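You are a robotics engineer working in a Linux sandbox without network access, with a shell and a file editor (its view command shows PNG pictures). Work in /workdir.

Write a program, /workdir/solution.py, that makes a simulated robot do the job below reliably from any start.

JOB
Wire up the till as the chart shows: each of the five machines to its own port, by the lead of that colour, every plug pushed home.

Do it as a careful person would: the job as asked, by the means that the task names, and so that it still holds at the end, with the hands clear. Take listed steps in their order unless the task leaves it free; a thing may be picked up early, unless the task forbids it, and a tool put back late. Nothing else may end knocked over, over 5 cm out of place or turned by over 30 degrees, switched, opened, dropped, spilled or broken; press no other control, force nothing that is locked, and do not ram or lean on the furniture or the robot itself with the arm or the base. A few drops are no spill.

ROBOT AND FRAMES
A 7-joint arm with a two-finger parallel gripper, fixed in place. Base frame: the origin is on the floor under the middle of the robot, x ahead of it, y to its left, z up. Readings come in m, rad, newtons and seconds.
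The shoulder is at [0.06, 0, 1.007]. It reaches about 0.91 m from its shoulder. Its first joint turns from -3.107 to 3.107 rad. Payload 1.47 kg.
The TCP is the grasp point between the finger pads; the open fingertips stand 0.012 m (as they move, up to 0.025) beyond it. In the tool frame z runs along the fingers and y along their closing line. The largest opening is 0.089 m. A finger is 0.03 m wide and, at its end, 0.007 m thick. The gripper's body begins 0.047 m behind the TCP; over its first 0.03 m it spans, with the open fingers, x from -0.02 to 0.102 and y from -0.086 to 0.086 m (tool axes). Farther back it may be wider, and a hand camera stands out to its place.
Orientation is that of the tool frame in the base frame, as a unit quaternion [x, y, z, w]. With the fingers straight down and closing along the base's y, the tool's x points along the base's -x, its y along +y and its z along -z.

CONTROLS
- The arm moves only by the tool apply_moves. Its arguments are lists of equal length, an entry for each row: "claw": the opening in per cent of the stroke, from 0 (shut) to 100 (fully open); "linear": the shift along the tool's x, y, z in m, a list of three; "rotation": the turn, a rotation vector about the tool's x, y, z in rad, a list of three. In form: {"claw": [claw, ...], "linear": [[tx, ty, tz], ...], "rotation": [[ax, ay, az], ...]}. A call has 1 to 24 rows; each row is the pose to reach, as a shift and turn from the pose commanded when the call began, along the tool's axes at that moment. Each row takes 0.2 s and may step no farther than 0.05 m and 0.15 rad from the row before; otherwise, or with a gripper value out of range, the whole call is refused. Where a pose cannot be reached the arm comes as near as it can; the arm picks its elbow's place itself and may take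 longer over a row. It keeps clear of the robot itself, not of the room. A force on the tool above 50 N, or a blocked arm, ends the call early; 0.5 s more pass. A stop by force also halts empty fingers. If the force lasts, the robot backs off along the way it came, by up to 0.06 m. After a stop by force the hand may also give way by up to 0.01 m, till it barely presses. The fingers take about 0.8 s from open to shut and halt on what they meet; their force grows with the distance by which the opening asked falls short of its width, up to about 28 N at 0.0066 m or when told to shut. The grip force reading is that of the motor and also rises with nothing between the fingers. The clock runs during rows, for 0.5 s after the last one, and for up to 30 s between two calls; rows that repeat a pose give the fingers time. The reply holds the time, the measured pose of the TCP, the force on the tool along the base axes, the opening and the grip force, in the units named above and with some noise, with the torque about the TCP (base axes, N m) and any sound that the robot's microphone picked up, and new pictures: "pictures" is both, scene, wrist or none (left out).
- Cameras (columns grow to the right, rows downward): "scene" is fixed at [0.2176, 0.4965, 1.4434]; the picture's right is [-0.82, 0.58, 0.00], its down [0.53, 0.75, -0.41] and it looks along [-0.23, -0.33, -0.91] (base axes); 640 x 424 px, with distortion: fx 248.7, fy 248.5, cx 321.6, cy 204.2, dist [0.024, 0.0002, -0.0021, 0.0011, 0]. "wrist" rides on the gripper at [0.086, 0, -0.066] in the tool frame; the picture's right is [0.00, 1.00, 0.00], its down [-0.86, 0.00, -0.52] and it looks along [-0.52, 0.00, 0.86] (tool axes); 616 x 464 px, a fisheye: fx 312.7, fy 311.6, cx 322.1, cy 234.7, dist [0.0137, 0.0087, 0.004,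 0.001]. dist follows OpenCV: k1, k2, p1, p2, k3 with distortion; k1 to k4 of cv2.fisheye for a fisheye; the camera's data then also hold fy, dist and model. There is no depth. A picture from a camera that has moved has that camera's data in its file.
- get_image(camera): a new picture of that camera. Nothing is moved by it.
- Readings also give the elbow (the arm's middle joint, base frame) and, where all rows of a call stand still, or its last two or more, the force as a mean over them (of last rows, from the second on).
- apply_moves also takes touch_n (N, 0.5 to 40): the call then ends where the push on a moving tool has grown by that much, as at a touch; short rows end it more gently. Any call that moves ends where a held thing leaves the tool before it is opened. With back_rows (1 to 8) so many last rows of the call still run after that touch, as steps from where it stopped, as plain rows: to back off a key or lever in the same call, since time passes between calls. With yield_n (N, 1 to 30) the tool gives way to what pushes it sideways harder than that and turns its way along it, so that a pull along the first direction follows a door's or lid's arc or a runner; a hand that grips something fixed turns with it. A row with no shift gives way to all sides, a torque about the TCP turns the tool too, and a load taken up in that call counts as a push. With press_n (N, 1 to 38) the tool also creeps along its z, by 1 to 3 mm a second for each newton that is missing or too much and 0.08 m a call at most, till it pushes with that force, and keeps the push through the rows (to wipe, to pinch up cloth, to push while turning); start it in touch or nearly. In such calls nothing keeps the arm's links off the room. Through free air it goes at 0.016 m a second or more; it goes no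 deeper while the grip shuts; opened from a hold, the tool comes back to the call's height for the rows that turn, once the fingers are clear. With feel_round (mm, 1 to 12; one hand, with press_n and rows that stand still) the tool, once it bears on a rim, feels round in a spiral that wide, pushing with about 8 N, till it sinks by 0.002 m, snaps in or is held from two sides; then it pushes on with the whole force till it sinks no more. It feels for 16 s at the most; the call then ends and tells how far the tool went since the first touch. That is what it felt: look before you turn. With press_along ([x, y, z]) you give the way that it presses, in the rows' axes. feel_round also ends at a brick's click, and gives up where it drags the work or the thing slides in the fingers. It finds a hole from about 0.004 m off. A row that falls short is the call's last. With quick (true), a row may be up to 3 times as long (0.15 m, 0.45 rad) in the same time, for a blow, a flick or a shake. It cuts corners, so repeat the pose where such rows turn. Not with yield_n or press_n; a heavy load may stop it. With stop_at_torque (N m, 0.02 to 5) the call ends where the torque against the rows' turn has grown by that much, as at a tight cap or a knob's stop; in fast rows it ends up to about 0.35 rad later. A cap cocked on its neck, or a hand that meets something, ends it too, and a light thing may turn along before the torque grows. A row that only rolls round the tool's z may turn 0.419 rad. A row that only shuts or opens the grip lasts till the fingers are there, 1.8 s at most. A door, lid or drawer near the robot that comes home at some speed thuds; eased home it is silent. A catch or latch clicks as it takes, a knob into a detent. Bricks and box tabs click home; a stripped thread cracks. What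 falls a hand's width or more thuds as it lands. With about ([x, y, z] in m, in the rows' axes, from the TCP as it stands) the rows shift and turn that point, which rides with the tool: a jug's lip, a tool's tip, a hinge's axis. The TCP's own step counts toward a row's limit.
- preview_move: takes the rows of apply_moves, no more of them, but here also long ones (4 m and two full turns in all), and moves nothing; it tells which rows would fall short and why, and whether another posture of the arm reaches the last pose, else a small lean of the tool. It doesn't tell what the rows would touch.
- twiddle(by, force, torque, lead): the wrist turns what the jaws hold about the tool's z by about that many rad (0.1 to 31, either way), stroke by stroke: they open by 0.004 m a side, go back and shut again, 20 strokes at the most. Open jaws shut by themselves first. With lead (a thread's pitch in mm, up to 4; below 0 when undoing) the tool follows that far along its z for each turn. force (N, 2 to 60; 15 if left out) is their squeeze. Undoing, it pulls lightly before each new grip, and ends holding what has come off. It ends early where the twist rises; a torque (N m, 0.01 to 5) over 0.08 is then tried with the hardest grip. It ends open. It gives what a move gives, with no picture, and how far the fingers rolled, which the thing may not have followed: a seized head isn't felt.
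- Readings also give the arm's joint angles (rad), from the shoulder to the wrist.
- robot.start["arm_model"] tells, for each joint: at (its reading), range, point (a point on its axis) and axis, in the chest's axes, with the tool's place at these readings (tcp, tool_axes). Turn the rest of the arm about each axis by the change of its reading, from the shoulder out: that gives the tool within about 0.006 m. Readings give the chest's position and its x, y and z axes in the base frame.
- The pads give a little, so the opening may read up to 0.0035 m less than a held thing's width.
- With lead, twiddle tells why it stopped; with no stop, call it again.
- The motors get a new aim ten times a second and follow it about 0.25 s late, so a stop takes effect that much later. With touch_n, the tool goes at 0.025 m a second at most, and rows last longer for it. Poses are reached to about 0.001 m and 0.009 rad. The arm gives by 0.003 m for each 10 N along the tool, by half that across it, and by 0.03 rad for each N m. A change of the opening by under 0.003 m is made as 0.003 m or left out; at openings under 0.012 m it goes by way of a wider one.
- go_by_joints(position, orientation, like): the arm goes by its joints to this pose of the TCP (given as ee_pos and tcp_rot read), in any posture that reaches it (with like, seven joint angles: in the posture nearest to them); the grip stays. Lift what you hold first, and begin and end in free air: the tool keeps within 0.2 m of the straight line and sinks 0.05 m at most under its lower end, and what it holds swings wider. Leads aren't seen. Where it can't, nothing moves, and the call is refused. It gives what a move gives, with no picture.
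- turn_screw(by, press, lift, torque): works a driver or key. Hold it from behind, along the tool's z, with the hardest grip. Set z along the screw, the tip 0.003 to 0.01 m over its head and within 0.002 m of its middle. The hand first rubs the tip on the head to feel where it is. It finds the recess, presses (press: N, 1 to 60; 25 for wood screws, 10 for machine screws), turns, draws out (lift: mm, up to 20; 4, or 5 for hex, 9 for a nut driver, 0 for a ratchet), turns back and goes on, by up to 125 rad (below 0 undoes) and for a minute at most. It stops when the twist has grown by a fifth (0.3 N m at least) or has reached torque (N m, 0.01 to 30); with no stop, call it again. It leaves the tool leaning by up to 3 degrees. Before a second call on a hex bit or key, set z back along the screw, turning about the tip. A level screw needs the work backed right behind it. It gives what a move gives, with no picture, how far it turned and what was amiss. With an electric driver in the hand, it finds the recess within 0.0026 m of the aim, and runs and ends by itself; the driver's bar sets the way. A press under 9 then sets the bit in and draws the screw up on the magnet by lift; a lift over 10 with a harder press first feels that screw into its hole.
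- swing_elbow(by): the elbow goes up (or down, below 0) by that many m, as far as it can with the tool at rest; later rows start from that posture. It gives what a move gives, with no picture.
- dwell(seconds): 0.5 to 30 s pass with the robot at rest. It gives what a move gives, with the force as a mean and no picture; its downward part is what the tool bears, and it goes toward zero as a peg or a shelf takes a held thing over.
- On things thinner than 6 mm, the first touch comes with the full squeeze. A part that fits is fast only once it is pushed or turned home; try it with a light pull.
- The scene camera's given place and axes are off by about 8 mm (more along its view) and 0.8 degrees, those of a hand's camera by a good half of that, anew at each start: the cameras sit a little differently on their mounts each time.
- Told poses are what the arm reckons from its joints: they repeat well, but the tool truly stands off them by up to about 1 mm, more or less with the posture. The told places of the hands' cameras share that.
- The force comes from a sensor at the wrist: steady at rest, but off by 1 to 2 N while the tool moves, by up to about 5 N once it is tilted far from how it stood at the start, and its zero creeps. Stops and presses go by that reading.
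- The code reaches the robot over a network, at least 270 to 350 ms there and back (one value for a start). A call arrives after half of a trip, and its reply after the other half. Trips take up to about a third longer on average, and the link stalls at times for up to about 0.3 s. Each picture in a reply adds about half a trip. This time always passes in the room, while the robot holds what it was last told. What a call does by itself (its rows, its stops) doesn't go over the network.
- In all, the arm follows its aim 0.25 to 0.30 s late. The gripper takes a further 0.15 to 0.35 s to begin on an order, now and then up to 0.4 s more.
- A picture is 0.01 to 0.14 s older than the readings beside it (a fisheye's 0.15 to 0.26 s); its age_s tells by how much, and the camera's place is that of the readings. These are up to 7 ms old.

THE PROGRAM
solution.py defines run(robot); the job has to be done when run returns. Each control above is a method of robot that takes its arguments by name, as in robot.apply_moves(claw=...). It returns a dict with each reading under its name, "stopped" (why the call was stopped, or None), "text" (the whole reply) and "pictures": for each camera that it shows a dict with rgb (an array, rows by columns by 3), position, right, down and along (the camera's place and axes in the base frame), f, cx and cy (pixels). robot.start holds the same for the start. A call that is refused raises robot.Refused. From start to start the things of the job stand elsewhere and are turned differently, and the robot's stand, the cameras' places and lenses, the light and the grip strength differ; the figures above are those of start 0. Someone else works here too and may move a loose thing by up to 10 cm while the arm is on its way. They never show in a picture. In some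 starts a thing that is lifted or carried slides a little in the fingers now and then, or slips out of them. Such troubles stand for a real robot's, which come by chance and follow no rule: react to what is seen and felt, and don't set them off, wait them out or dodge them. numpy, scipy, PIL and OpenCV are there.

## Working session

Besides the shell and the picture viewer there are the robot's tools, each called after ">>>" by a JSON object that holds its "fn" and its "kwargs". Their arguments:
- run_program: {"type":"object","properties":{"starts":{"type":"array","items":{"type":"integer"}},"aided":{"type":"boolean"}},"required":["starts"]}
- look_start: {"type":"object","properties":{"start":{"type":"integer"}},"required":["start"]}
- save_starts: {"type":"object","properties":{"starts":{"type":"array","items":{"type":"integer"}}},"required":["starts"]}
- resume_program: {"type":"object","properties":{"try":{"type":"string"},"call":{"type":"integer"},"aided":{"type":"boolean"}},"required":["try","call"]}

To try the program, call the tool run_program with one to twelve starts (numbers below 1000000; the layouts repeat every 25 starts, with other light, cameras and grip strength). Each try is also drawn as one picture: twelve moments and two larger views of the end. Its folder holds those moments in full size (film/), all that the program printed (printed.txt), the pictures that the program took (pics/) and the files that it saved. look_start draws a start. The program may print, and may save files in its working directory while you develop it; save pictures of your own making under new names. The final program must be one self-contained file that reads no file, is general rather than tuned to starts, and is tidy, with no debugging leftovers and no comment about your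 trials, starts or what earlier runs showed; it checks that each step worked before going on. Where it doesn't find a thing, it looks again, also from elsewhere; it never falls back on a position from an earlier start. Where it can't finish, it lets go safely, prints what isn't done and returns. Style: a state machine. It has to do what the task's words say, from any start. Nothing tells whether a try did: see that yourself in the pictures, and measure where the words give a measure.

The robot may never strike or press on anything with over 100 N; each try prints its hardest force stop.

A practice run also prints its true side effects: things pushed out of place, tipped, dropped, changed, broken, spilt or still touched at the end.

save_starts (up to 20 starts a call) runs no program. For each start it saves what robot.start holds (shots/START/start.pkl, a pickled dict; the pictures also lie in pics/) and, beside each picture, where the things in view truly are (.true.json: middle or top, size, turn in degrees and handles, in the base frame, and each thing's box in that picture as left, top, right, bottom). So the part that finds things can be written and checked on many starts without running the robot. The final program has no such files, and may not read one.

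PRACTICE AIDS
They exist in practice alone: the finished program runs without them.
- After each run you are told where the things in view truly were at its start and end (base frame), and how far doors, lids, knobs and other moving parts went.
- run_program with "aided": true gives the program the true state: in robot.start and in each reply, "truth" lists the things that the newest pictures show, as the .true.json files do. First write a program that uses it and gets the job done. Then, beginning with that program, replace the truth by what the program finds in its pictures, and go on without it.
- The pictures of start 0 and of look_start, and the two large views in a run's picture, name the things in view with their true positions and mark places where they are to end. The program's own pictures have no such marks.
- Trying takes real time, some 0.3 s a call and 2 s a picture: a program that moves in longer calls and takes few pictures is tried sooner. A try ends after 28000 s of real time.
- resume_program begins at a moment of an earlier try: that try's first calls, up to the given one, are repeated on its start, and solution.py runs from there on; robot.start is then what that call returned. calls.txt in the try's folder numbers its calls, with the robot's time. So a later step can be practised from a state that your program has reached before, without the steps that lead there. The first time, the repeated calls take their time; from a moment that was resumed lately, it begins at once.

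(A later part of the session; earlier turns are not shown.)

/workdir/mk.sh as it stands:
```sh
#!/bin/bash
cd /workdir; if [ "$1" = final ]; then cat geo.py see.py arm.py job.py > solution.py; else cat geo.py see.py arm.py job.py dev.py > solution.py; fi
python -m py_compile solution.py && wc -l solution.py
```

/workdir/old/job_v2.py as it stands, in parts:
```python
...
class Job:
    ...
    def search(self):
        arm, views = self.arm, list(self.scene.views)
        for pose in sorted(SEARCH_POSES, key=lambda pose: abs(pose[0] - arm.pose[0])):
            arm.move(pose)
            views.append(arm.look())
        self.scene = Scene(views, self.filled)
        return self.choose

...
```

```bash
cd /workdir && sed -n 271,530p job.py
```

```text
        """A pose with the shut fingers between the cable and the machines, or None. Each rake takes another spot."""
        obstacles, first = self.scene.obstacles(), 3 + 4 * (self.steps.count("rake") % 3)
        for place, yaw in self.table.cable(self.plug)[first:first + 11]:
            side, edge = np.copysign(1.0, np.sin(yaw)), np.array([place[0], max(place[1] - 0.010, 0.017), 0.0015])
            for roll in np.arange(0.0, 0.8, 0.05) if place[1] - edge[1] > 0.003 and abs(np.sin(yaw)) > 0.6 else []:
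                pose = pose_placing(np.array([0, -side * FINGER_THICKNESS, FINGER_TIP]), edge, side * np.pi / 2, 0.0, -side * roll)
                way = [shifted(pose, -tool_axes(*pose[3:])[:, 2] * back) for back in (0.0, 0.03)]
                if min(clearance(step, 0.0, obstacles) for step in way) > 0.002:
                    return pose
        return None

    def rake(self):
        """Sweeps the cable, and the plug with it, away from the machines."""
        arm, pose = self.arm, self.rake_pose()
        back = -tool_axes(*pose[3:])[:, 2]
        self.steps.append("rake")
        arm.aim_fingers(0.0)
        arm.move(shifted(pose, back * 0.1 + OUT * 0.02), shifted(pose, back * 0.03))
        arm.move(pose, step=0.004, touch_n=3)
        arm.move(shifted(arm.pose, OUT * (max(self.distance_wanted() - self.plug.place[1], 0.02) + 0.012)), step=0.005, touch_n=4)
        arm.move(shifted(arm.pose, UP * 0.12))
        return self.survey

    def pinch(self):
        """Where the fingers have room to take the lead, as near to the plug as may be; or None."""
        plug, lead, obstacles = self.plug, self.lead, self.scene.obstacles()
        spots = [(place, yaw, 0.003, PLUG_LENGTH / 2 + n * CABLE_STEP) for n, (place, yaw) in enumerate(self.table.cable(plug)[3:], 4)]
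        if not self.last_steps("fumble") and not self.covered:
            nose = (PLUG_LENGTH + FINGER_WIDTH) / 2 + 0.002
            spots.insert(6, (plug.place + heading(plug.yaw) * nose, plug.yaw, lead.socket[0] - 0.002, -nose))
            spots.insert(0, (plug.place, plug.yaw, lead.width, 0.0))
        for place, yaw, width, behind in spots:
            margin = 0.016 + 0.012 * (self.tries["miss"] % 3) if behind > 0 else 0.004
            if behind < lead.length - 0.15 and not self.table.crowded(plug.colour, place, yaw, FINGER_WIDTH + margin, width):
                pose = pose_placing(FINGERTIPS, at_height(place, 0.0006), self.arm.unwound(yaw, place))
                if clearance(pose, width + 0.010, obstacles) > 0.003:
                    return Pinch(pose, width + 0.010, behind)
        return None

    def tug(self):
        """Pinches the lead and moves the plug to where it has room. Drawing the cable back first frees a covered plug."""
        arm, plug, (pose, opening, behind) = self.arm, self.plug, self.pinch()
        draw = -heading(pose[3]) * 0.04 * (behind > 0)
        self.steps.append("tug")

        def leaves_slack(shift):
            spans = [distance(pose[:3] + move, self.anchor) for move in (shift, 0.0)]
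            return partner(self.port) not in self.scene.gaps or spans[0] <= max(spans[1], self.lead.length - behind - 0.10)

        spot = self.table.free_spot(plug.place + draw, plug.colour, leaves_slack(GRID - plug.place) & (GRID[..., 1] > self.distance_wanted()))
        draw = draw * leaves_slack(draw)
        arm.aim_fingers(opening)
        arm.move(shifted(pose, UP * 0.1), shifted(pose, UP * 0.025))
        arm.move(pose, step=0.004, touch_n=3)
        arm.set_fingers(0.0)
        if arm.reply["grip_width"] > 0.001:
            end = shifted(pose, at_height(spot - plug.place, 0.0))
            way = [shifted(pose, draw + UP * 0.003), shifted(pose, draw + UP * 0.025), shifted(end, UP * 0.025)]
            arm.move(*[step for step in way if clearance(step, opening, self.scene.obstacles()) > 0.002] or [pose], touch_n=4)
            arm.move(shifted(arm.pose, -UP * (arm.pose[2] - pose[2] - 0.002)), step=0.004, touch_n=3)
        else:
            self.tries["miss"] += 1
        arm.set_fingers(opening)
        arm.move(shifted(arm.pose, UP * 0.1))
        return self.survey

    def nudge_ways(self):
        """For each of the plugs that lie side by side, where the shut fingers begin and end in pushing it back by its nose."""
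        ways = []
        for plug in self.neighbours() + [self.plug] if self.neighbours() else []:
            ahead = plug.place + heading(plug.yaw) * ((PLUG_LENGTH + FINGER_WIDTH) / 2 + LEADS[plug.colour].nose + 0.004)
            pose = pose_placing(FINGERTIPS, at_height(ahead, HIGH_GRIP), self.arm.unwound(plug.yaw, ahead))
            ways.append((pose, shifted(pose, -heading(plug.yaw) * 0.064)))
        return [way for way in ways if all(clearance(pose, 0.0, self.scene.obstacles()) > 0.003 for pose in way)]

    def nudge(self):
        """Parts two plugs that leave no room for a finger between them."""
        arm, ways = self.arm, self.nudge_ways()
        start, end = ways[self.steps.count("nudge") % len(ways)]
        self.steps.append("nudge")
        arm.aim_fingers(0.0)
        arm.move(shifted(start, UP * 0.1), shifted(start, UP * 0.025))
        if arm.move(start, step=0.004, touch_n=3):
            arm.move(end, step=0.005, touch_n=4)
        arm.move(shifted(arm.pose, UP * 0.1))
        return self.survey

    # Taking a plug to its port.

    def pick(self):
        arm, pose = self.arm, self.pick_pose(self.lean, HIGH_GRIP if self.plug_is_crowded() else LOW_GRIP)
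        arm.aim_fingers(self.opening)
        arm.move(shifted(pose, UP * 0.1), shifted(pose, UP * 0.025))
        arm.move(pose, step=0.004, touch_n=3)
        if arm.pose[2] < self.pick_pose(self.lean)[2] + 0.005 and distance(arm.pose, pose) < 0.003:
            arm.set_fingers(0.0)
            if self.holds_plug() or self.holds(PLUG_HEIGHT):
                p, R = arm.tool
                self.held = R.T @ (self.plug.place - p) * [1, 0, 1]
                self.steps.append("pick")
                return self.carry if self.holds_plug() else self.lay_down
            arm.set_fingers(self.opening)
        self.steps.append("fumble")
        arm.move(shifted(pose, UP * 0.1))
        return self.survey

    def carry(self):
        arm, port, place = self.arm, self.port, self.plug.place
        start, yaw = arm.pose, arm.pose[3]
        clear = OUT * max(0.065 - place[1], 0.0)
        way = [shifted(start, clear + UP * 0.015), self.pose_in_air(place + clear, yaw)]
        others = [plug.place for plug in self.scene.loose[port.colour] if distance(plug.place, place) > 0.12]
        if others and port.machine != "till":
            # Drawing the lead out first leaves its other end lying before its port, not behind other leads.
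            span = np.sqrt(self.lead.length ** 2 - (CARRY_HEIGHT - PLUG_HEIGHT / 2) ** 2 - (0.22 - max(others[0][1], 0.12)) ** 2)
            place = np.array([np.clip(partner(port).s + np.copysign(span, port.s), -0.44, 0.40), 0.22, 0.0])
            yaw = arm.unwound(yaw_of(place - others[0]), place)
            way.append(self.pose_in_air(place, yaw))
        before = shifted(self.pose_in_port(self.lead.nose + 0.008), OFFERS[0])
        way += [self.pose_in_air(np.array([(place[0] + port.s) / 2, max(0.1, place[1] / 2 + 0.02)]), 0.3 * yaw),
                shifted(before, UP * (CARRY_HEIGHT - PORT_HEIGHT))]
        if not arm.move(*way, touch_n=6):
            return self.lay_down
        arm.raise_elbow()
        return self.find_socket if arm.move(before, step=0.004, touch_n=5) and self.holds_plug() else self.lay_down

    def push(self, *pushes):
        """Makes these pushes in turn till the plug snaps in, and tells whether it did."""
        last_rise = last_tilt = 0.0
        for newtons, rise, tilt in pushes:
            goal = shifted(tilted(self.arm.pose, port_place(self.port), tilt - last_tilt), UP * (rise - last_rise))
            last_rise, last_tilt = rise, tilt
            if self.holds_plug() and self.arm.push(newtons, goal):
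                self.snapped.add(self.port)
                return True
        return False

    def find_socket(self):
        """Offers the plug to the socket till it slides in under a light push."""
        arm = self.arm
        self.filled.add(self.port)
        for offer in OFFERS:
            arm.move(shifted(self.pose_in_port(self.lead.nose + 0.005), offer), step=0.004, touch_n=12)
            arm.move(shifted(self.pose_in_port(0.0), offer), step=0.002, touch_n=3)
            if not self.holds_plug():
                break
            mouth = arm.pose
            if self.push(LIGHT_PUSH):
                return self.let_go
            if mouth[1] - arm.pose[1] > 0.0015:
                return self.push_home
            arm.move(shifted(arm.pose, OUT * 0.012), step=0.004, touch_n=12)
        return self.draw_out

    def push_home(self):
        """Pushes harder till the plug snaps in. One that went in with the hand high is likely to point down."""
        high = self.arm.pose[2] > self.pose_in_port(0.0)[2] + 0.0003
        rocking = NOSE_RAISING + NOSE_LOWERING if high else NOSE_LOWERING + NOSE_RAISING
        return self.let_go if self.push(FIRM_PUSH, *rocking, HARD_PUSH) else self.draw_out

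    def grip_in_port(self):
        """Takes hold of the plug that sits in the port, and tells whether that worked."""
        arm = self.arm
        self.lean, self.held = self.port.lean, held_point(self.port.lean)
        pose = self.pose_in_port(max(self.scene.gaps.get(self.port, 0.0), 0.0))
        arm.aim_fingers(self.lead.width + 0.016)
        arm.move(shifted(pose, UP * 0.08 + OUT * 0.05), shifted(pose, UP * 0.025))
        if arm.move(pose, step=0.004, touch_n=3):
            arm.set_fingers(0.0)
            if arm.reply["grip_width"] < SLEEVE_WIDTH:
                self.count_empty(self.port)
        return self.holds_plug()

    def regrip(self):
        """Pushes again at a plug that stands out of its port. One that has snapped before may go home in silence."""
        if not self.grip_in_port():
            return self.let_go
        if self.port not in self.snapped or self.last_steps("shove"):
            return self.push_home
        self.steps.append("shove")
        self.push(FIRM_PUSH)
        return self.let_go

    def draw_out(self):
        """Takes a plug that didn't snap out of its port, to begin afresh."""
        for _ in range(3):
            if self.arm.pose[1] < self.pose_in_port(self.lead.nose + 0.006)[1]:
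                self.arm.move(shifted(self.arm.pose, OUT * 0.02), step=0.004)
        if self.holds_plug():
            self.count_empty(self.port)
        return self.lay_down

    def let_go(self):
        arm = self.arm
        arm.set_fingers(self.lead.width + 0.008)
        arm.move(shifted(arm.pose, UP * 0.018 + OUT * 0.015), shifted(arm.pose, UP * 0.06 + OUT * 0.04))
        return self.survey

    def lay_down(self):
        """Lays a held plug on a free spot, with its lead drawn out behind it. One that lay on its side is rolled over."""
        arm, rolls = self.arm, []
        if self.holds(PLUG_HEIGHT) and not self.holds_plug():
            self.tries["roll"] += 1
            rolls = [0.9, -0.9] if self.tries["roll"] % 2 else [-0.9, 0.9]
        if arm.reply["grip_width"] > 0.001:
            here, slack = arm.pose, self.lead.length - distance(GRID, self.anchor)
            yaws = arm.unwound(yaw_of(GRID - self.anchor), GRID)
            spot = self.scene.table.free_spot(here, self.port.colour, (slack > 0.09) & (slack < 0.16) & (abs(yaws - here[3]) < 2.2))
            yaw = yaws[tuple(cell_of(spot))]
            poses = [raised(self.pose_holding(at_height(spot, PLUG_HEIGHT / 2), yaw, roll), self.opening, 0.002) for roll in rolls + [0.0]]
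            pose = next((pose for pose in poses if clearance(pose, self.opening, self.scene.obstacles()) > 0.005), poses[-1])
            if arm.move(self.pose_in_air(here[:3] + OUT * 0.02, here[3]), self.pose_in_air(spot, yaw), touch_n=6):
                arm.move(shifted(pose, UP * 0.03))
            arm.move(shifted(arm.pose, UP * (pose[2] - arm.pose[2])), step=0.004, touch_n=3)
        arm.set_fingers(self.opening)
        arm.move(shifted(arm.pose, -tool_axes(*arm.pose[3:])[:, 2] * 0.03 + UP * 0.01), shifted(arm.pose, UP * 0.09 + OUT * 0.02))
        return self.survey

    # Ending.

    def check(self):
        """Gives every plug one more push, since a pull at its cable may have drawn it out by less than the pictures show."""
        for self.port in self.doubtful_ports():
            self.checks[self.port] += 1
            if self.grip_in_port():
                self.push(FIRM_PUSH, *(NOSE_RAISING + NOSE_LOWERING if self.port in self.pushed else []))
                self.pushed.add(self.port)
            self.let_go()
        self.steps = []
        return self.survey

    def recover(self):
        """Goes on after a call that the robot refused."""
        if not self.scene or not self.attempt("refusal", 8):
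            return self.finish
        return self.lay_down if self.port and self.holds_plug() else self.survey

    def finish(self):
        if self.port and self.holds_plug():
            self.arm.set_fingers(self.opening)
        for port in self.open_ports():
            print(f"Not done: the {port.colour} lead is not home in the {port.machine}.")
        if not self.open_ports():
            print("All five machines are wired to the till.")


def run(robot):
    job = Job(robot)
    state = job.find_row
    while state:
        try:
            state = state()
        except robot.Refused:
            state = job.recover
```

>>> {"fn": "run_program", "kwargs": {"starts": [207,211,216,220,307,311,320,303,309,310,324,315]}}

```text
start 207: the program ran to its end; ended at 812 s after 329 calls; force stops 0; side effects: none; picture: runs/027_start207/film.png
truly, at the start (base frame, m): red lead middle [0.297, 0.458, 0.743]; red plug middle [0.441, 0.301, 0.746], turned -137.0 degrees; red plug middle [0.151, 0.611, 0.746], turned 43.0 degrees; blue lead middle [0.409, 0.502, 0.743]; blue plug middle [0.526, 0.374, 0.746], turned -137.0 degrees; blue plug middle [0.29, 0.627, 0.746], turned 43.0 degrees; yellow lead middle [0.254, 0.396, 0.743]; yellow plug middle [0.121, 0.516, 0.746], turned 47.0 degrees; yellow plug middle [0.385, 0.272, 0.746], turned -133.0 degrees; green lead middle [0.484, 0.333, 0.743]; green plug middle [0.338, 0.474, 0.746], turned 45.0 degrees; green plug middle [0.626, 0.189, 0.746], turned -135.0 degrees; black lead middle [0.311, 0.396, 0.742]; black plug middle [0.153, 0.561, 0.746], turned 43.0 degrees; black plug middle [0.467, 0.228, 0.746], turned -137.0 degrees
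truly, at the end (base frame, m): red lead middle [0.213, 0.589, 0.758]; red plug middle [0.363, 0.577, 0.778], turned -45.0 degrees; red plug middle [0.201, 0.739, 0.778], turned -45.0 degrees; blue lead middle [0.28, 0.539, 0.762]; blue plug middle [0.395, 0.548, 0.778], turned -45.0 degrees; blue plug middle [0.291, 0.652, 0.778], turned -45.0 degrees; yellow lead middle [0.419, 0.394, 0.765]; yellow plug middle [0.424, 0.516, 0.778], turned -45.0 degrees; yellow plug middle [0.541, 0.399, 0.778], turned -45.0 degrees; green lead middle [0.464, 0.342, 0.759]; green plug middle [0.454, 0.485, 0.778], turned -45.0 degrees; green plug middle [0.603, 0.337, 0.778], turned -45.0 degrees; black lead middle [0.505, 0.29, 0.758]; black plug middle [0.485, 0.455, 0.778], turned -45.0 degrees; black plug middle [0.67, 0.27, 0.778], turned -45.0 degrees; rack leg middle [0.714, 0.028, 0.776], turned -45.0 degrees
All five machines are wired to the till.
| prin/blu rake pick | till/blu pick nudge pick | disp/gre pick | till/gre pick | scan/red pick | till/red pick | batt/bla pick | till/bla pick | card/yel pick | till/yel pick look_closer check look_closer finish t=810

start 211: the program ran to its end; ended at 732 s after 291 calls; force stops 0; side effects: none; picture: runs/027_start211/film.png
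truly, at the start (base frame, m): red lead middle [0.455, 0.203, 0.743]; red plug middle [0.471, -0.009, 0.746], turned -175.0 degrees; red plug middle [0.435, 0.414, 0.746], turned 5.0 degrees; blue lead middle [0.557, 0.298, 0.743]; blue plug middle [0.558, 0.125, 0.746], turned -179.0 degrees; blue plug middle [0.552, 0.471, 0.746], turned 1.0 degrees; yellow lead middle [0.398, 0.232, 0.743]; yellow plug middle [0.388, 0.412, 0.746], turned 3.0 degrees; yellow plug middle [0.405, 0.052, 0.746], turned -177.0 degrees; green lead middle [0.541, 0.116, 0.743]; green plug middle [0.529, 0.318, 0.746], turned 3.0 degrees; green plug middle [0.549, -0.087, 0.746], turned -177.0 degrees; black lead middle [0.446, 0.053, 0.742]; black plug middle [0.428, 0.281, 0.746], turned 4.0 degrees; black plug middle [0.461, -0.175, 0.746], turned -176.0 degrees; rack leg middle [0.475, -0.385, 0.776], turned -90.0 degrees
truly, at the end (base frame, m): red lead middle [0.517, 0.366, 0.759]; red plug middle [0.614, 0.251, 0.778], turned -90.0 degrees; blue lead middle [0.529, 0.283, 0.762]; blue plug middle [0.616, 0.208, 0.778], turned -90.0 degrees; yellow lead middle [0.525, 0.083, 0.765]; yellow plug middle [0.614, 0.165, 0.778], turned -90.0 degrees; yellow plug middle [0.614, 0.0, 0.778], turned -90.0 degrees; green lead middle [0.52, 0.013, 0.759]; green plug middle [0.614, 0.122, 0.778], turned -90.0 degrees; green plug middle [0.615, -0.088, 0.778], turned -90.0 degrees; black lead middle [0.513, -0.052, 0.758]; black plug middle [0.615, 0.079, 0.778], turned -90.0 degrees; black plug middle [0.615, -0.183, 0.778], turned -89.0 degrees; rack leg middle [0.475, -0.385, 0.776], turned -90.0 degrees; rack leg middle [0.41, -0.385, 0.776], turned -90.0 degrees; rack leg middle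 [0.475, -0.441, 0.776], turned -90.0 degrees
All five machines are wired to the till.
| prin/blu pick | till/blu pick | disp/gre pick | till/gre pick | scan/red pick | till/red pick | batt/bla pick | till/bla pick | card/yel pick | till/yel pick look_closer check look_closer finish t=731

start 216: the program ran to its end; ended at 881 s after 355 calls; force stops 0; side effects: none; picture: runs/027_start216/film.png
truly, at the start (base frame, m): red lead middle [0.281, 0.544, 0.743]; red plug middle [0.461, 0.431, 0.746], turned -122.0 degrees; red plug middle [0.1, 0.653, 0.746], turned 58.0 degrees; blue lead middle [0.359, 0.489, 0.744]; blue plug middle [0.472, 0.36, 0.746], turned -128.0 degrees; blue plug middle [0.247, 0.62, 0.746], turned 46.0 degrees; yellow lead middle [0.202, 0.424, 0.743]; yellow plug middle [0.06, 0.535, 0.746], turned 51.0 degrees; yellow plug middle [0.341, 0.311, 0.746], turned -129.0 degrees; green lead middle [0.416, 0.374, 0.743]; green plug middle [0.273, 0.517, 0.746], turned 50.0 degrees; green plug middle [0.54, 0.215, 0.746], turned -142.0 degrees; black lead middle [0.397, 0.284, 0.742]; black plug middle [0.223, 0.433, 0.746], turned 49.0 degrees; black plug middle [0.568, 0.133, 0.746], turned -131.0 degrees
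truly, at the end (base frame, m): red lead middle [0.178, 0.624, 0.759]; red plug middle [0.327, 0.612, 0.779], turned -45.0 degrees; red plug middle [0.166, 0.774, 0.778], turned -45.0 degrees; blue lead middle [0.245, 0.574, 0.762]; blue plug middle [0.359, 0.583, 0.778], turned -45.0 degrees; blue plug middle [0.255, 0.687, 0.778], turned -45.0 degrees; yellow lead middle [0.383, 0.43, 0.765]; yellow plug middle [0.388, 0.551, 0.778], turned -45.0 degrees; yellow plug middle [0.505, 0.435, 0.778], turned -45.0 degrees; green lead middle [0.426, 0.38, 0.759]; green plug middle [0.419, 0.521, 0.778], turned -45.0 degrees; green plug middle [0.567, 0.372, 0.778], turned -45.0 degrees; black lead middle [0.47, 0.326, 0.758]; black plug middle [0.45, 0.49, 0.778], turned -45.0 degrees; black plug middle [0.635, 0.305, 0.778], turned -45.0 degrees; rack leg middle [0.679, 0.064, 0.776], turned -45.0 degrees
All five machines are wired to the till.
| prin/blu tug tug pick | till/blu pick | scan/red tug tug pick | till/red pick | disp/gre pick | till/gre pick | batt/bla pick | till/bla pick | card/yel pick | till/yel pick look_closer check look_closer finish t=879

start 220: the program ran to its end; ended at 759 s after 307 calls; force stops 0; side effects: none; picture: runs/027_start220/film.png
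truly, at the start (base frame, m): red lead middle [0.48, 0.287, 0.743]; red plug middle [0.466, 0.075, 0.746], turned 177.0 degrees; red plug middle [0.49, 0.499, 0.746], turned -3.0 degrees; blue lead middle [0.575, 0.162, 0.743]; blue plug middle [0.587, -0.011, 0.746], turned -176.0 degrees; blue plug middle [0.56, 0.334, 0.746], turned 4.0 degrees; yellow lead middle [0.381, 0.282, 0.743]; yellow plug middle [0.37, 0.462, 0.746], turned 3.0 degrees; yellow plug middle [0.389, 0.103, 0.746], turned -177.0 degrees; green lead middle [0.524, 0.1, 0.743]; green plug middle [0.505, 0.302, 0.746], turned 5.0 degrees; green plug middle [0.539, -0.102, 0.746], turned -175.0 degrees; black lead middle [0.415, 0.034, 0.742]; black plug middle [0.43, 0.263, 0.746], turned -4.0 degrees; black plug middle [0.397, -0.194, 0.746], turned 176.0 degrees
truly, at the end (base frame, m): red lead middle [0.517, 0.366, 0.759]; red plug middle [0.614, 0.251, 0.778], turned -90.0 degrees; red plug middle [0.614, 0.481, 0.778], turned -90.0 degrees; blue lead middle [0.529, 0.283, 0.762]; blue plug middle [0.616, 0.208, 0.778], turned -90.0 degrees; blue plug middle [0.616, 0.355, 0.778], turned -90.0 degrees; yellow lead middle [0.525, 0.083, 0.765]; yellow plug middle [0.614, 0.165, 0.778], turned -90.0 degrees; yellow plug middle [0.615, 0.0, 0.778], turned -90.0 degrees; green lead middle [0.52, 0.018, 0.759]; green plug middle [0.614, 0.122, 0.778], turned -90.0 degrees; green plug middle [0.615, -0.088, 0.778], turned -90.0 degrees; black lead middle [0.513, -0.052, 0.758]; black plug middle [0.615, 0.079, 0.778], turned -90.0 degrees; black plug middle [0.615, -0.183, 0.778], turned -90.0 degrees; rack leg middle [0.475, -0.385, 0.776], turned -90.0 degrees
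All five machines are wired to the till.
| prin/blu tug pick | till/blu pick | disp/gre pick | till/gre pick | scan/red pick | till/red pick | batt/bla pick | till/bla pick | card/yel pick | till/yel pick look_closer check look_closer finish t=758

start 307: the program ran to its end; ended at 831 s after 328 calls; force stops 0; side effects: none; picture: runs/027_start307/film.png
truly, at the start (base frame, m): red lead middle [0.297, 0.458, 0.743]; red plug middle [0.441, 0.301, 0.746], turned -137.0 degrees; red plug middle [0.151, 0.611, 0.746], turned 43.0 degrees; blue lead middle [0.409, 0.502, 0.743]; blue plug middle [0.526, 0.374, 0.746], turned -137.0 degrees; blue plug middle [0.29, 0.627, 0.746], turned 43.0 degrees; yellow lead middle [0.254, 0.396, 0.743]; yellow plug middle [0.121, 0.516, 0.746], turned 47.0 degrees; yellow plug middle [0.385, 0.272, 0.746], turned -133.0 degrees; green lead middle [0.484, 0.333, 0.743]; green plug middle [0.338, 0.474, 0.746], turned 45.0 degrees; green plug middle [0.626, 0.189, 0.746], turned -135.0 degrees; black lead middle [0.311, 0.396, 0.742]; black plug middle [0.153, 0.561, 0.746], turned 43.0 degrees; black plug middle [0.467, 0.228, 0.746], turned -137.0 degrees
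truly, at the end (base frame, m): red lead middle [0.213, 0.589, 0.759]; red plug middle [0.363, 0.577, 0.778], turned -45.0 degrees; red plug middle [0.201, 0.739, 0.778], turned -45.0 degrees; blue lead middle [0.28, 0.539, 0.762]; blue plug middle [0.395, 0.548, 0.778], turned -45.0 degrees; blue plug middle [0.291, 0.652, 0.778], turned -45.0 degrees; yellow lead middle [0.419, 0.395, 0.765]; yellow plug middle [0.424, 0.516, 0.778], turned -45.0 degrees; yellow plug middle [0.541, 0.399, 0.778], turned -45.0 degrees; green lead middle [0.464, 0.343, 0.759]; green plug middle [0.454, 0.485, 0.778], turned -45.0 degrees; green plug middle [0.603, 0.337, 0.778], turned -45.0 degrees; black lead middle [0.505, 0.291, 0.758]; black plug middle [0.485, 0.455, 0.778], turned -45.0 degrees; black plug middle [0.67, 0.27, 0.778], turned -45.0 degrees; rack leg middle [0.714, 0.028, 0.776], turned -45.0 degrees
All five machines are wired to the till.
| prin/blu rake pick | till/blu pick nudge pick | disp/gre pick | till/gre pick | scan/red pick | till/red pick | batt/bla pick | till/bla pick | card/yel pick | till/yel pick look_closer check look_closer finish t=830

start 311: the program ran to its end; ended at 762 s after 307 calls; force stops 0; side effects: none; picture: runs/027_start311/film.png
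truly, at the start (base frame, m): red lead middle [0.455, 0.202, 0.743]; red plug middle [0.471, -0.009, 0.746], turned -175.0 degrees; red plug middle [0.435, 0.413, 0.746], turned 5.0 degrees; blue lead middle [0.557, 0.297, 0.743]; blue plug middle [0.558, 0.124, 0.746], turned -179.0 degrees; blue plug middle [0.553, 0.47, 0.746], turned 1.0 degrees; yellow lead middle [0.398, 0.232, 0.743]; yellow plug middle [0.388, 0.412, 0.746], turned 3.0 degrees; yellow plug middle [0.405, 0.052, 0.746], turned -177.0 degrees; green lead middle [0.541, 0.116, 0.743]; green plug middle [0.529, 0.318, 0.746], turned 3.0 degrees; green plug middle [0.549, -0.087, 0.746], turned -177.0 degrees; black lead middle [0.446, 0.053, 0.742]; black plug middle [0.428, 0.281, 0.746], turned 4.0 degrees; black plug middle [0.46, -0.175, 0.746], turned -176.0 degrees; rack leg middle [0.41, -0.385, 0.776], turned -90.0 degrees
truly, at the end (base frame, m): red lead middle [0.517, 0.366, 0.759]; red plug middle [0.614, 0.251, 0.778], turned -90.0 degrees; blue lead middle [0.529, 0.283, 0.762]; blue plug middle [0.617, 0.208, 0.778], turned -90.0 degrees; blue plug middle [0.617, 0.355, 0.778], turned -90.0 degrees; yellow lead middle [0.525, 0.083, 0.765]; yellow plug middle [0.614, 0.165, 0.778], turned -90.0 degrees; yellow plug middle [0.615, 0.0, 0.778], turned -90.0 degrees; green lead middle [0.52, 0.013, 0.759]; green plug middle [0.614, 0.122, 0.778], turned -90.0 degrees; green plug middle [0.615, -0.088, 0.778], turned -90.0 degrees; black lead middle [0.513, -0.051, 0.758]; black plug middle [0.615, 0.079, 0.778], turned -90.0 degrees; black plug middle [0.615, -0.183, 0.778], turned -90.0 degrees; rack leg middle [0.475, -0.385, 0.776], turned -90.0 degrees; rack leg middle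 [0.41, -0.385, 0.776], turned -90.0 degrees
All five machines are wired to the till.
| prin/blu pick | till/blu pick | disp/gre pick | till/gre pick | scan/red pick | till/red pick | batt/bla pick | till/bla pick | card/yel pick | till/yel pick look_closer check look_closer finish t=761

start 320: the program ran to its end; ended at 791 s after 308 calls; force stops 0; side effects: none; picture: runs/027_start320/film.png
truly, at the start (base frame, m): red lead middle [0.48, 0.287, 0.743]; red plug middle [0.466, 0.075, 0.746], turned 177.0 degrees; red plug middle [0.49, 0.499, 0.746], turned -3.0 degrees; blue lead middle [0.575, 0.162, 0.743]; blue plug middle [0.587, -0.011, 0.746], turned -176.0 degrees; blue plug middle [0.56, 0.334, 0.746], turned 4.0 degrees; yellow lead middle [0.381, 0.282, 0.743]; yellow plug middle [0.37, 0.462, 0.746], turned 3.0 degrees; yellow plug middle [0.389, 0.103, 0.746], turned -177.0 degrees; green lead middle [0.524, 0.1, 0.743]; green plug middle [0.505, 0.302, 0.746], turned 5.0 degrees; green plug middle [0.539, -0.102, 0.746], turned -175.0 degrees; black lead middle [0.415, 0.034, 0.742]; black plug middle [0.43, 0.263, 0.746], turned -4.0 degrees; black plug middle [0.397, -0.194, 0.746], turned 176.0 degrees
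truly, at the end (base frame, m): red lead middle [0.517, 0.366, 0.758]; red plug middle [0.614, 0.251, 0.778], turned -90.0 degrees; red plug middle [0.614, 0.48, 0.778], turned -90.0 degrees; blue lead middle [0.529, 0.283, 0.762]; blue plug middle [0.616, 0.208, 0.778], turned -90.0 degrees; blue plug middle [0.616, 0.355, 0.778], turned -90.0 degrees; yellow lead middle [0.525, 0.083, 0.765]; yellow plug middle [0.614, 0.165, 0.778], turned -90.0 degrees; yellow plug middle [0.614, 0.0, 0.778], turned -90.0 degrees; green lead middle [0.52, 0.018, 0.759]; green plug middle [0.614, 0.122, 0.778], turned -90.0 degrees; green plug middle [0.615, -0.088, 0.778], turned -90.0 degrees; black lead middle [0.513, -0.052, 0.758]; black plug middle [0.615, 0.079, 0.778], turned -90.0 degrees; black plug middle [0.615, -0.183, 0.778], turned -90.0 degrees; rack leg middle [0.475, -0.385, 0.776], turned -90.0 degrees
All five machines are wired to the till.
| prin/blu tug pick | till/blu pick | disp/gre pick | till/gre pick | scan/red pick | till/red pick | batt/bla pick | till/bla pick | card/yel pick | till/yel pick look_closer check look_closer finish t=790

start 303: the program ran to its end; ended at 719 s after 299 calls; force stops 0; side effects: none; picture: runs/027_start303/film.png
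truly, at the start (base frame, m): red lead middle [0.28, 0.363, 0.743]; red plug middle [0.441, 0.225, 0.746], turned -130.0 degrees; red plug middle [0.119, 0.501, 0.746], turned 48.0 degrees; blue lead middle [0.366, 0.412, 0.744]; blue plug middle [0.513, 0.324, 0.746], turned -113.0 degrees; blue plug middle [0.236, 0.526, 0.746], turned 45.0 degrees; yellow lead middle [0.303, 0.305, 0.743]; yellow plug middle [0.195, 0.449, 0.748], turned 36.0 degrees; yellow plug middle [0.41, 0.161, 0.746], turned -142.0 degrees; green lead middle [0.405, 0.358, 0.743]; green plug middle [0.308, 0.534, 0.746], turned 32.0 degrees; green plug middle [0.499, 0.181, 0.746], turned -139.0 degrees; black lead middle [0.51, 0.208, 0.743]; black plug middle [0.35, 0.368, 0.746], turned 35.0 degrees; black plug middle [0.666, 0.044, 0.746], turned -149.0 degrees
truly, at the end (base frame, m): red lead middle [0.266, 0.474, 0.759]; red plug middle [0.398, 0.471, 0.778], turned -45.0 degrees; red plug middle [0.236, 0.633, 0.778], turned -45.0 degrees; blue lead middle [0.316, 0.432, 0.761]; blue plug middle [0.43, 0.442, 0.778], turned -45.0 degrees; blue plug middle [0.326, 0.546, 0.778], turned -45.0 degrees; yellow lead middle [0.454, 0.289, 0.764]; yellow plug middle [0.459, 0.41, 0.778], turned -45.0 degrees; yellow plug middle [0.576, 0.293, 0.778], turned -45.0 degrees; green lead middle [0.497, 0.237, 0.761]; green plug middle [0.49, 0.38, 0.778], turned -45.0 degrees; green plug middle [0.638, 0.231, 0.778], turned -45.0 degrees; black lead middle [0.541, 0.184, 0.758]; black plug middle [0.52, 0.349, 0.778], turned -45.0 degrees; black plug middle [0.705, 0.164, 0.778], turned -45.0 degrees; rack leg middle [0.75, -0.078, 0.776], turned -45.0 degrees
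All five machines are wired to the till.
| prin/blu pick | till/blu pick | disp/gre pick | till/gre pick | batt/bla pick | till/bla pick | scan/red pick | till/red pick | card/yel pick | till/yel pick look_closer check look_closer finish t=718

start 309: the program ran to its end; ended at 722 s after 293 calls; force stops 0; side effects: none; picture: runs/027_start309/film.png
truly, at the start (base frame, m): red lead middle [0.195, 0.513, 0.743]; red plug middle [0.353, 0.373, 0.746], turned -129.0 degrees; red plug middle [0.029, 0.644, 0.746], turned 52.0 degrees; blue lead middle [0.244, 0.616, 0.743]; blue plug middle [0.383, 0.513, 0.746], turned -126.0 degrees; blue plug middle [0.102, 0.715, 0.746], turned 54.0 degrees; yellow lead middle [0.184, 0.446, 0.743]; yellow plug middle [0.052, 0.569, 0.746], turned 46.0 degrees; yellow plug middle [0.313, 0.32, 0.746], turned -134.0 degrees; green lead middle [0.318, 0.46, 0.743]; green plug middle [0.184, 0.612, 0.746], turned 41.0 degrees; green plug middle [0.449, 0.305, 0.746], turned -139.0 degrees; black lead middle [0.292, 0.366, 0.742]; black plug middle [0.143, 0.539, 0.746], turned 39.0 degrees; black plug middle [0.436, 0.189, 0.746], turned -140.0 degrees
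truly, at the end (base frame, m): red lead middle [0.178, 0.624, 0.759]; red plug middle [0.328, 0.612, 0.778], turned -45.0 degrees; blue lead middle [0.245, 0.574, 0.762]; blue plug middle [0.359, 0.583, 0.778], turned -45.0 degrees; blue plug middle [0.255, 0.687, 0.778], turned -45.0 degrees; yellow lead middle [0.384, 0.431, 0.762]; yellow plug middle [0.388, 0.551, 0.778], turned -45.0 degrees; yellow plug middle [0.505, 0.435, 0.778], turned -45.0 degrees; green lead middle [0.426, 0.379, 0.758]; green plug middle [0.419, 0.521, 0.778], turned -45.0 degrees; green plug middle [0.567, 0.372, 0.778], turned -45.0 degrees; black lead middle [0.469, 0.326, 0.758]; black plug middle [0.449, 0.491, 0.778], turned -45.0 degrees; black plug middle [0.635, 0.305, 0.778], turned -45.0 degrees; rack leg middle [0.679, 0.064, 0.776], turned -45.0 degrees; rack leg middle [0.633, 0.018, 0.776], turned -45.0 degrees
All five machines are wired to the till.
| prin/blu pick | till/blu pick | disp/gre pick | till/gre pick | scan/red pick | till/red pick | card/yel pick | till/yel pick | batt/bla pick | till/bla pick look_closer check look_closer finish t=721

start 310: the program ran to its end; ended at 795 s after 324 calls; force stops 0; side effects: none; picture: runs/027_start310/film.png
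truly, at the start (base frame, m): red lead middle [0.158, 0.389, 0.743]; red plug middle [0.326, 0.259, 0.746], turned -127.0 degrees; red plug middle [-0.014, 0.513, 0.746], turned 54.0 degrees; blue lead middle [0.295, 0.423, 0.743]; blue plug middle [0.412, 0.294, 0.747], turned -136.0 degrees; blue plug middle [0.182, 0.553, 0.746], turned 40.0 degrees; yellow lead middle [0.17, 0.316, 0.743]; yellow plug middle [0.044, 0.443, 0.746], turned 45.0 degrees; yellow plug middle [0.288, 0.18, 0.746], turned -139.0 degrees; green lead middle [0.379, 0.315, 0.743]; green plug middle [0.279, 0.491, 0.746], turned 29.0 degrees; green plug middle [0.476, 0.137, 0.746], turned -151.0 degrees; black lead middle [0.292, 0.226, 0.742]; black plug middle [0.136, 0.393, 0.746], turned 43.0 degrees; black plug middle [0.445, 0.056, 0.746], turned -137.0 degrees
truly, at the end (base frame, m): red lead middle [0.107, 0.553, 0.758]; red plug middle [0.257, 0.541, 0.778], turned -45.0 degrees; red plug middle [0.095, 0.703, 0.778], turned -45.0 degrees; blue lead middle [0.174, 0.503, 0.762]; blue plug middle [0.289, 0.512, 0.778], turned -45.0 degrees; blue plug middle [0.185, 0.616, 0.778], turned -45.0 degrees; yellow lead middle [0.313, 0.36, 0.763]; yellow plug middle [0.318, 0.481, 0.778], turned -45.0 degrees; yellow plug middle [0.435, 0.364, 0.778], turned -45.0 degrees; green lead middle [0.357, 0.308, 0.758]; green plug middle [0.348, 0.45, 0.778], turned -45.0 degrees; green plug middle [0.497, 0.302, 0.778], turned -45.0 degrees; black lead middle [0.399, 0.255, 0.758]; black plug middle [0.379, 0.42, 0.778], turned -45.0 degrees; black plug middle [0.564, 0.234, 0.778], turned -45.0 degrees; rack leg middle [0.608, -0.007, 0.776], turned -45.0 degrees
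All five machines are wired to the till.
| prin/blu tug pick | till/blu pick | disp/gre pick | till/gre pick | scan/red pick | till/red pick | card/yel pick | till/yel pick | batt/bla pick | till/bla pick look_closer check look_closer finish t=794

start 324: the program ran to its end; ended at 824 s after 336 calls; force stops 0; side effects: none; picture: runs/027_start324/film.png
truly, at the start (base frame, m): red lead middle [0.365, 0.472, 0.743]; red plug middle [0.507, 0.315, 0.746], turned -136.0 degrees; red plug middle [0.218, 0.625, 0.746], turned 44.0 degrees; blue lead middle [0.319, 0.479, 0.743]; blue plug middle [0.47, 0.396, 0.747], turned -113.0 degrees; blue plug middle [0.176, 0.576, 0.746], turned 54.0 degrees; yellow lead middle [0.263, 0.256, 0.743]; yellow plug middle [0.133, 0.381, 0.746], turned 45.0 degrees; yellow plug middle [0.39, 0.128, 0.746], turned -135.0 degrees; green lead middle [0.499, 0.269, 0.743]; green plug middle [0.335, 0.388, 0.746], turned 54.0 degrees; green plug middle [0.663, 0.15, 0.746], turned -126.0 degrees; black lead middle [0.378, 0.374, 0.742]; black plug middle [0.192, 0.508, 0.746], turned 53.0 degrees; black plug middle [0.561, 0.238, 0.746], turned -128.0 degrees
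truly, at the end (base frame, m): red lead middle [0.213, 0.518, 0.759]; red plug middle [0.363, 0.506, 0.778], turned -45.0 degrees; red plug middle [0.201, 0.668, 0.778], turned -45.0 degrees; blue lead middle [0.28, 0.468, 0.762]; blue plug middle [0.395, 0.477, 0.778], turned -45.0 degrees; blue plug middle [0.291, 0.581, 0.778], turned -45.0 degrees; yellow lead middle [0.419, 0.324, 0.763]; yellow plug middle [0.424, 0.445, 0.778], turned -45.0 degrees; yellow plug middle [0.541, 0.328, 0.778], turned -45.0 degrees; green lead middle [0.468, 0.273, 0.758]; green plug middle [0.454, 0.415, 0.778], turned -45.0 degrees; green plug middle [0.603, 0.266, 0.778], turned -45.0 degrees; black lead middle [0.507, 0.219, 0.759]; black plug middle [0.485, 0.384, 0.778], turned -45.0 degrees; black plug middle [0.67, 0.199, 0.778], turned -45.0 degrees; rack leg middle [0.714, -0.042, 0.776], turned -45.0 degrees
All five machines are wired to the till.
| prin/blu pick | till/blu pick | scan/red rake pick | till/red pick | disp/gre tug pick | till/gre pick | batt/bla tug pick | till/bla pick | card/yel pick | till/yel pick look_closer check look_closer finish t=823

start 315: the program ran to its end; ended at 797 s after 321 calls; force stops 0; side effects: none; picture: runs/027_start315/film.png
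truly, at the start (base frame, m): red lead middle [0.306, 0.451, 0.743]; red plug middle [0.451, 0.308, 0.746], turned -114.0 degrees; red plug middle [0.153, 0.585, 0.746], turned 70.0 degrees; blue lead middle [0.309, 0.508, 0.743]; blue plug middle [0.445, 0.402, 0.746], turned -123.0 degrees; blue plug middle [0.179, 0.623, 0.746], turned 47.0 degrees; yellow lead middle [0.314, 0.236, 0.743]; yellow plug middle [0.182, 0.358, 0.746], turned 47.0 degrees; yellow plug middle [0.443, 0.111, 0.746], turned -133.0 degrees; green lead middle [0.377, 0.409, 0.744]; green plug middle [0.2, 0.506, 0.746], turned 59.0 degrees; green plug middle [0.545, 0.298, 0.746], turned -126.0 degrees; black lead middle [0.361, 0.301, 0.742]; black plug middle [0.177, 0.437, 0.746], turned 53.0 degrees; black plug middle [0.542, 0.161, 0.746], turned -127.0 degrees
truly, at the end (base frame, m): red lead middle [0.213, 0.518, 0.759]; red plug middle [0.363, 0.506, 0.778], turned -45.0 degrees; red plug middle [0.201, 0.668, 0.778], turned -45.0 degrees; blue lead middle [0.28, 0.468, 0.761]; blue plug middle [0.395, 0.477, 0.778], turned -45.0 degrees; blue plug middle [0.291, 0.581, 0.778], turned -45.0 degrees; yellow lead middle [0.419, 0.324, 0.765]; yellow plug middle [0.424, 0.445, 0.778], turned -45.0 degrees; yellow plug middle [0.541, 0.328, 0.778], turned -45.0 degrees; green lead middle [0.461, 0.274, 0.759]; green plug middle [0.454, 0.415, 0.778], turned -45.0 degrees; green plug middle [0.603, 0.266, 0.778], turned -45.0 degrees; black lead middle [0.505, 0.22, 0.758]; black plug middle [0.485, 0.384, 0.778], turned -45.0 degrees; black plug middle [0.67, 0.199, 0.778], turned -45.0 degrees; rack leg middle [0.714, -0.042, 0.776], turned -45.0 degrees
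All five machines are wired to the till.
| prin/blu tug pick | till/blu pick | disp/gre rake pick | till/gre pick | scan/red pick | till/red pick | batt/bla pick | till/bla pick | card/yel pick | till/yel pick look_closer check look_closer finish t=796
```

```bash
cd /workdir && python verdict.py 27; cat verdict.py; ls runs/027_start211 runs/027_start211/pics | tail -20
```

```text
027_start207 n 10 maxgap 0.5 {} checks 10
027_start211 n 10 maxgap 0.3 {} checks 10
027_start216 n 10 maxgap 0.5 {} checks 10
027_start220 n 10 maxgap 0.8 {} checks 10
027_start303 n 10 maxgap 0.8 {} checks 10
027_start307 n 10 maxgap 0.5 {} checks 10
027_start309 n 10 maxgap 0.8 {} checks 10
027_start310 n 10 maxgap 0.4 {} checks 10
027_start311 n 10 maxgap 0.7 {} checks 10
027_start315 n 10 maxgap 1.0 {} checks 10
027_start320 n 10 maxgap 1.0 {} checks 10
027_start324 n 10 maxgap 0.9 {} checks 10
"""Usage: python verdict.py RUN : per-start list of notable log events"""
import glob,sys,re
for d in sorted(glob.glob('runs/%03d_*'%int(sys.argv[1]))):
    t=open(d+'/log.txt').read()
    gaps=[l for l in t.split('\n') if 'GAPS' in l][-1].split('GAPS')[1].split('row')[0]
    g=[float(x.split(':')[1]) for x in gaps.split()]
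    print(d[5:],'n',len(g),'maxgap',max(g),{k:t.count(k) for k in ("robot's body",'left the tool','pop','thud','REFUSED','Traceback','draw_out (','regrip (') if k in t},'checks',len(re.findall(r'push/push/check',t)))
254_wrist.json
254_wrist.png
256_wrist.json
256_wrist.png
258_wrist.json
258_wrist.png
260_wrist.json
260_wrist.png
262_wrist.json
262_wrist.png
328_wrist.json
328_wrist.png
330_wrist.json
330_wrist.png
333_wrist.json
333_wrist.png
335_wrist.json
335_wrist.png
337_wrist.json
337_wrist.png
```

View /workdir/runs/027_start211/film.png

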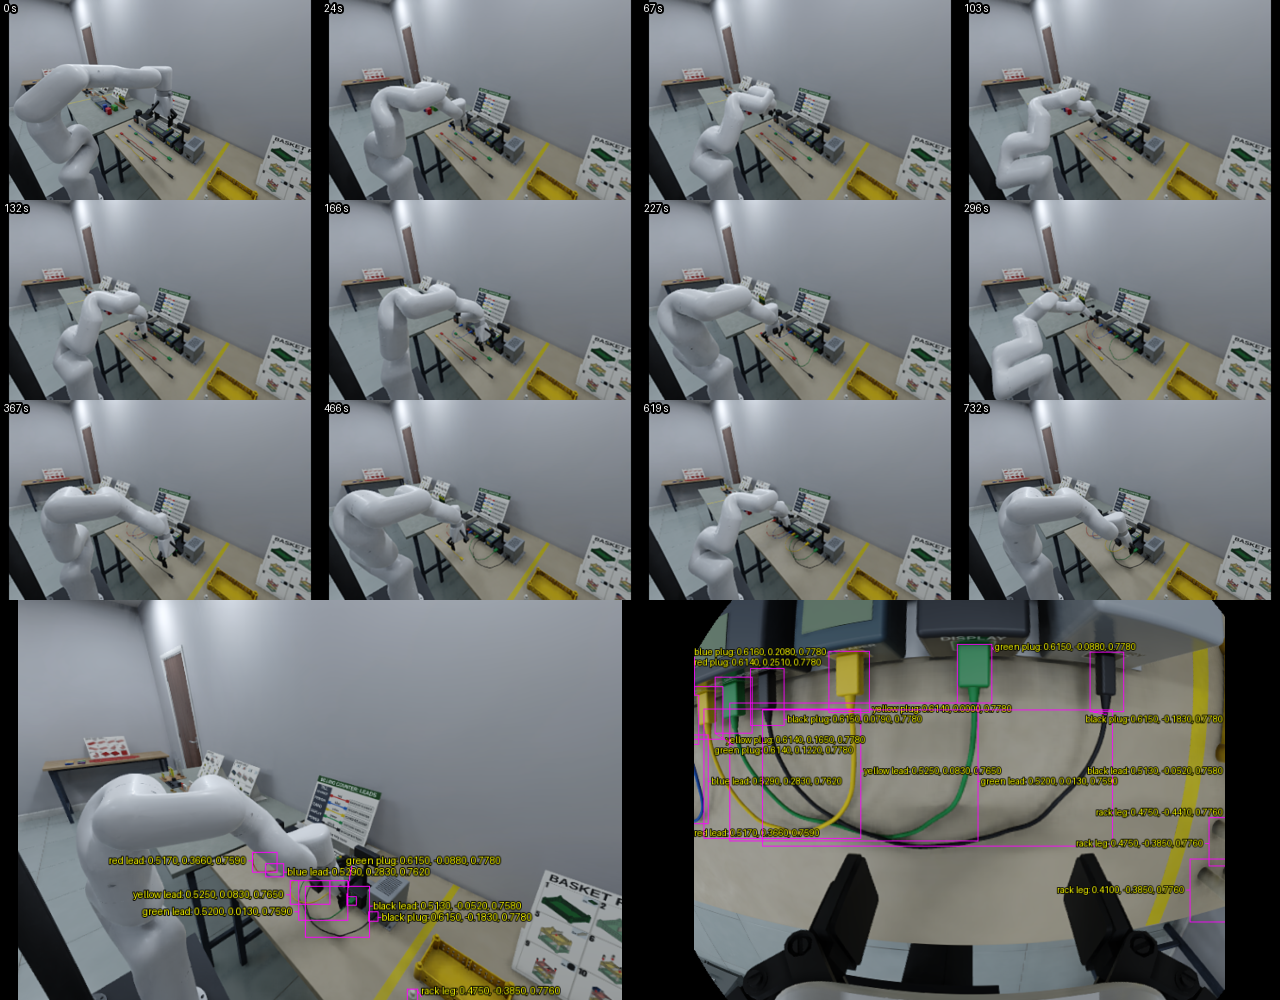

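```bash
cd /workdir && for f in geo see arm job; do cp $f.py old/${f}_027.py; done; ./mk.sh final && python - <<'E'
import ast,re,collections
src=open('solution.py').read(); t=ast.parse(src)
words=collections.Counter(re.findall(r'[A-Za-z_]\w*',src))
defs=set()
for n in ast.walk(t):
    if isinstance(n,(ast.FunctionDef,ast.ClassDef)): defs.add(n.name)
    if isinstance(n,ast.Name) and isinstance(n.ctx,ast.Store): defs.add(n.id)
    if isinstance(n,ast.Attribute) and isinstance(n.ctx,ast.Store): defs.add(n.attr)
    if isinstance(n,ast.alias): defs.add((n.asname or n.name))
print('used once:',[d for d in defs if words[d]<2])
print('longest line',max(map(len,src.split('\n'))))
print([l for l in src.split('\n') if re.search(r'open\(|pickle|truth|imwrite|imread|print\(|start \d|trial|debug|sleep',l)])
E
grep -n '#' solution.py | cut -c1-170; tail -c 200 solution.py | cat -A | tail -5
```

```text
1120 solution.py
used once: ['run']
longest line 145
['            print(f"Not done: the {port.colour} lead is not home in the {port.machine}.")', '            print("All five machines are wired to the till.")']
17:# The equipment. A port's shade is that of its machine's face; its lean lets the hand clear the machine.
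33:# Boxes round the machines and their rail: least and greatest s, d and h.
40:# The hand.
47:# ---------------------------------------------------------------- geometry
161:# ---------------------------------------------------------------- finding the row
298:# ---------------------------------------------------------------- finding plugs and cables
305:# Each paint's direction in log(red / green) and log(blue / green), counted from the table's colour, and its least strength.
446:        # The plug's back is where the width drops to that of the cable's sleeve.
510:# ---------------------------------------------------------------- the arm
599:# ---------------------------------------------------------------- the job
607:LOW_GRIP, HIGH_GRIP = 0.0012, 0.0042    # the fingertips over the table; the high grip clears a cable that lies there
609:# Where the plug is offered to its socket, in turn.
611:# Pushes: newtons, how much higher the hand strains and how much farther it leans. A tilted plug goes home once it is straight.
614:FLUSH_GAP, HOME_GAP = 0.002, 0.003      # a plug that seems to stand out farther is pushed again, or counts as not home
636:        self.port_views = []      # the views to which the row is fitted
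637:        self.scene = None         # the latest survey
638:        self.filled = set()       # the ports that a plug may be in
639:        self.snapped = set()      # those in which it was heard to snap
640:        self.port = None          # the port in hand
641:        self.plug = None          # the loose plug that is meant for it
642:        self.table = None         # the map round that plug
643:        self.covered = False      # whether something hides a part of that plug
644:        self.lean = None          # how far the hand leans to hold that plug
645:        self.held = None          # where that plug's middle lies in the hand
646:        self.steps = []           # what has been done about the port in hand
647:        self.checks = Counter()   # how often each port has been checked since the last work on a lead
648:        self.pushed = set()       # the ports whose plugs had a push in those checks
701:    # Getting the bearings.
753:    # Deciding what to do next.
797:        # The till's end of a lead waits for the machine's end.
834:        # A second view, from one side, shows whether the plug is tilted and whether a cable hangs over it.
856:        # A high grip gets past a cable beside the plug, but in a hand that leans far it is too weak.
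864:    # Making room round a plug.
954:    # Taking a plug to its port.
980:            # Drawing the lead out first leaves its other end lying before its port, not behind other leads.
1085:    # Ending.
    while state:$
        try:$
            state = state()$
        except robot.Refused:$
            state = job.recover$
```

```bash
cd /workdir && cp solution.py old/final_028.py && python -c "
import numpy as np
r=np.random.default_rng(20261227); L=r.permutation(25); S=[int(25*r.integers(400,39000)+l) for l in L]; print(S[:12],[s%25 for s in S[:12]]); print(S[12:24],[s%25 for s in S[12:24]]); print(S[24:],S[24]%25)"
```

```text
[941411, 59565, 778721, 822513, 77481, 679822, 863557, 422585, 171952, 261839, 428899, 50001] [11, 15, 21, 13, 6, 22, 7, 10, 2, 14, 24, 1]
[801943, 818609, 408287, 600045, 971155, 580073, 281858, 277941, 643117, 260819, 872954, 442175] [18, 9, 12, 20, 5, 23, 8, 16, 17, 19, 4, 0]
[543203] 3
```

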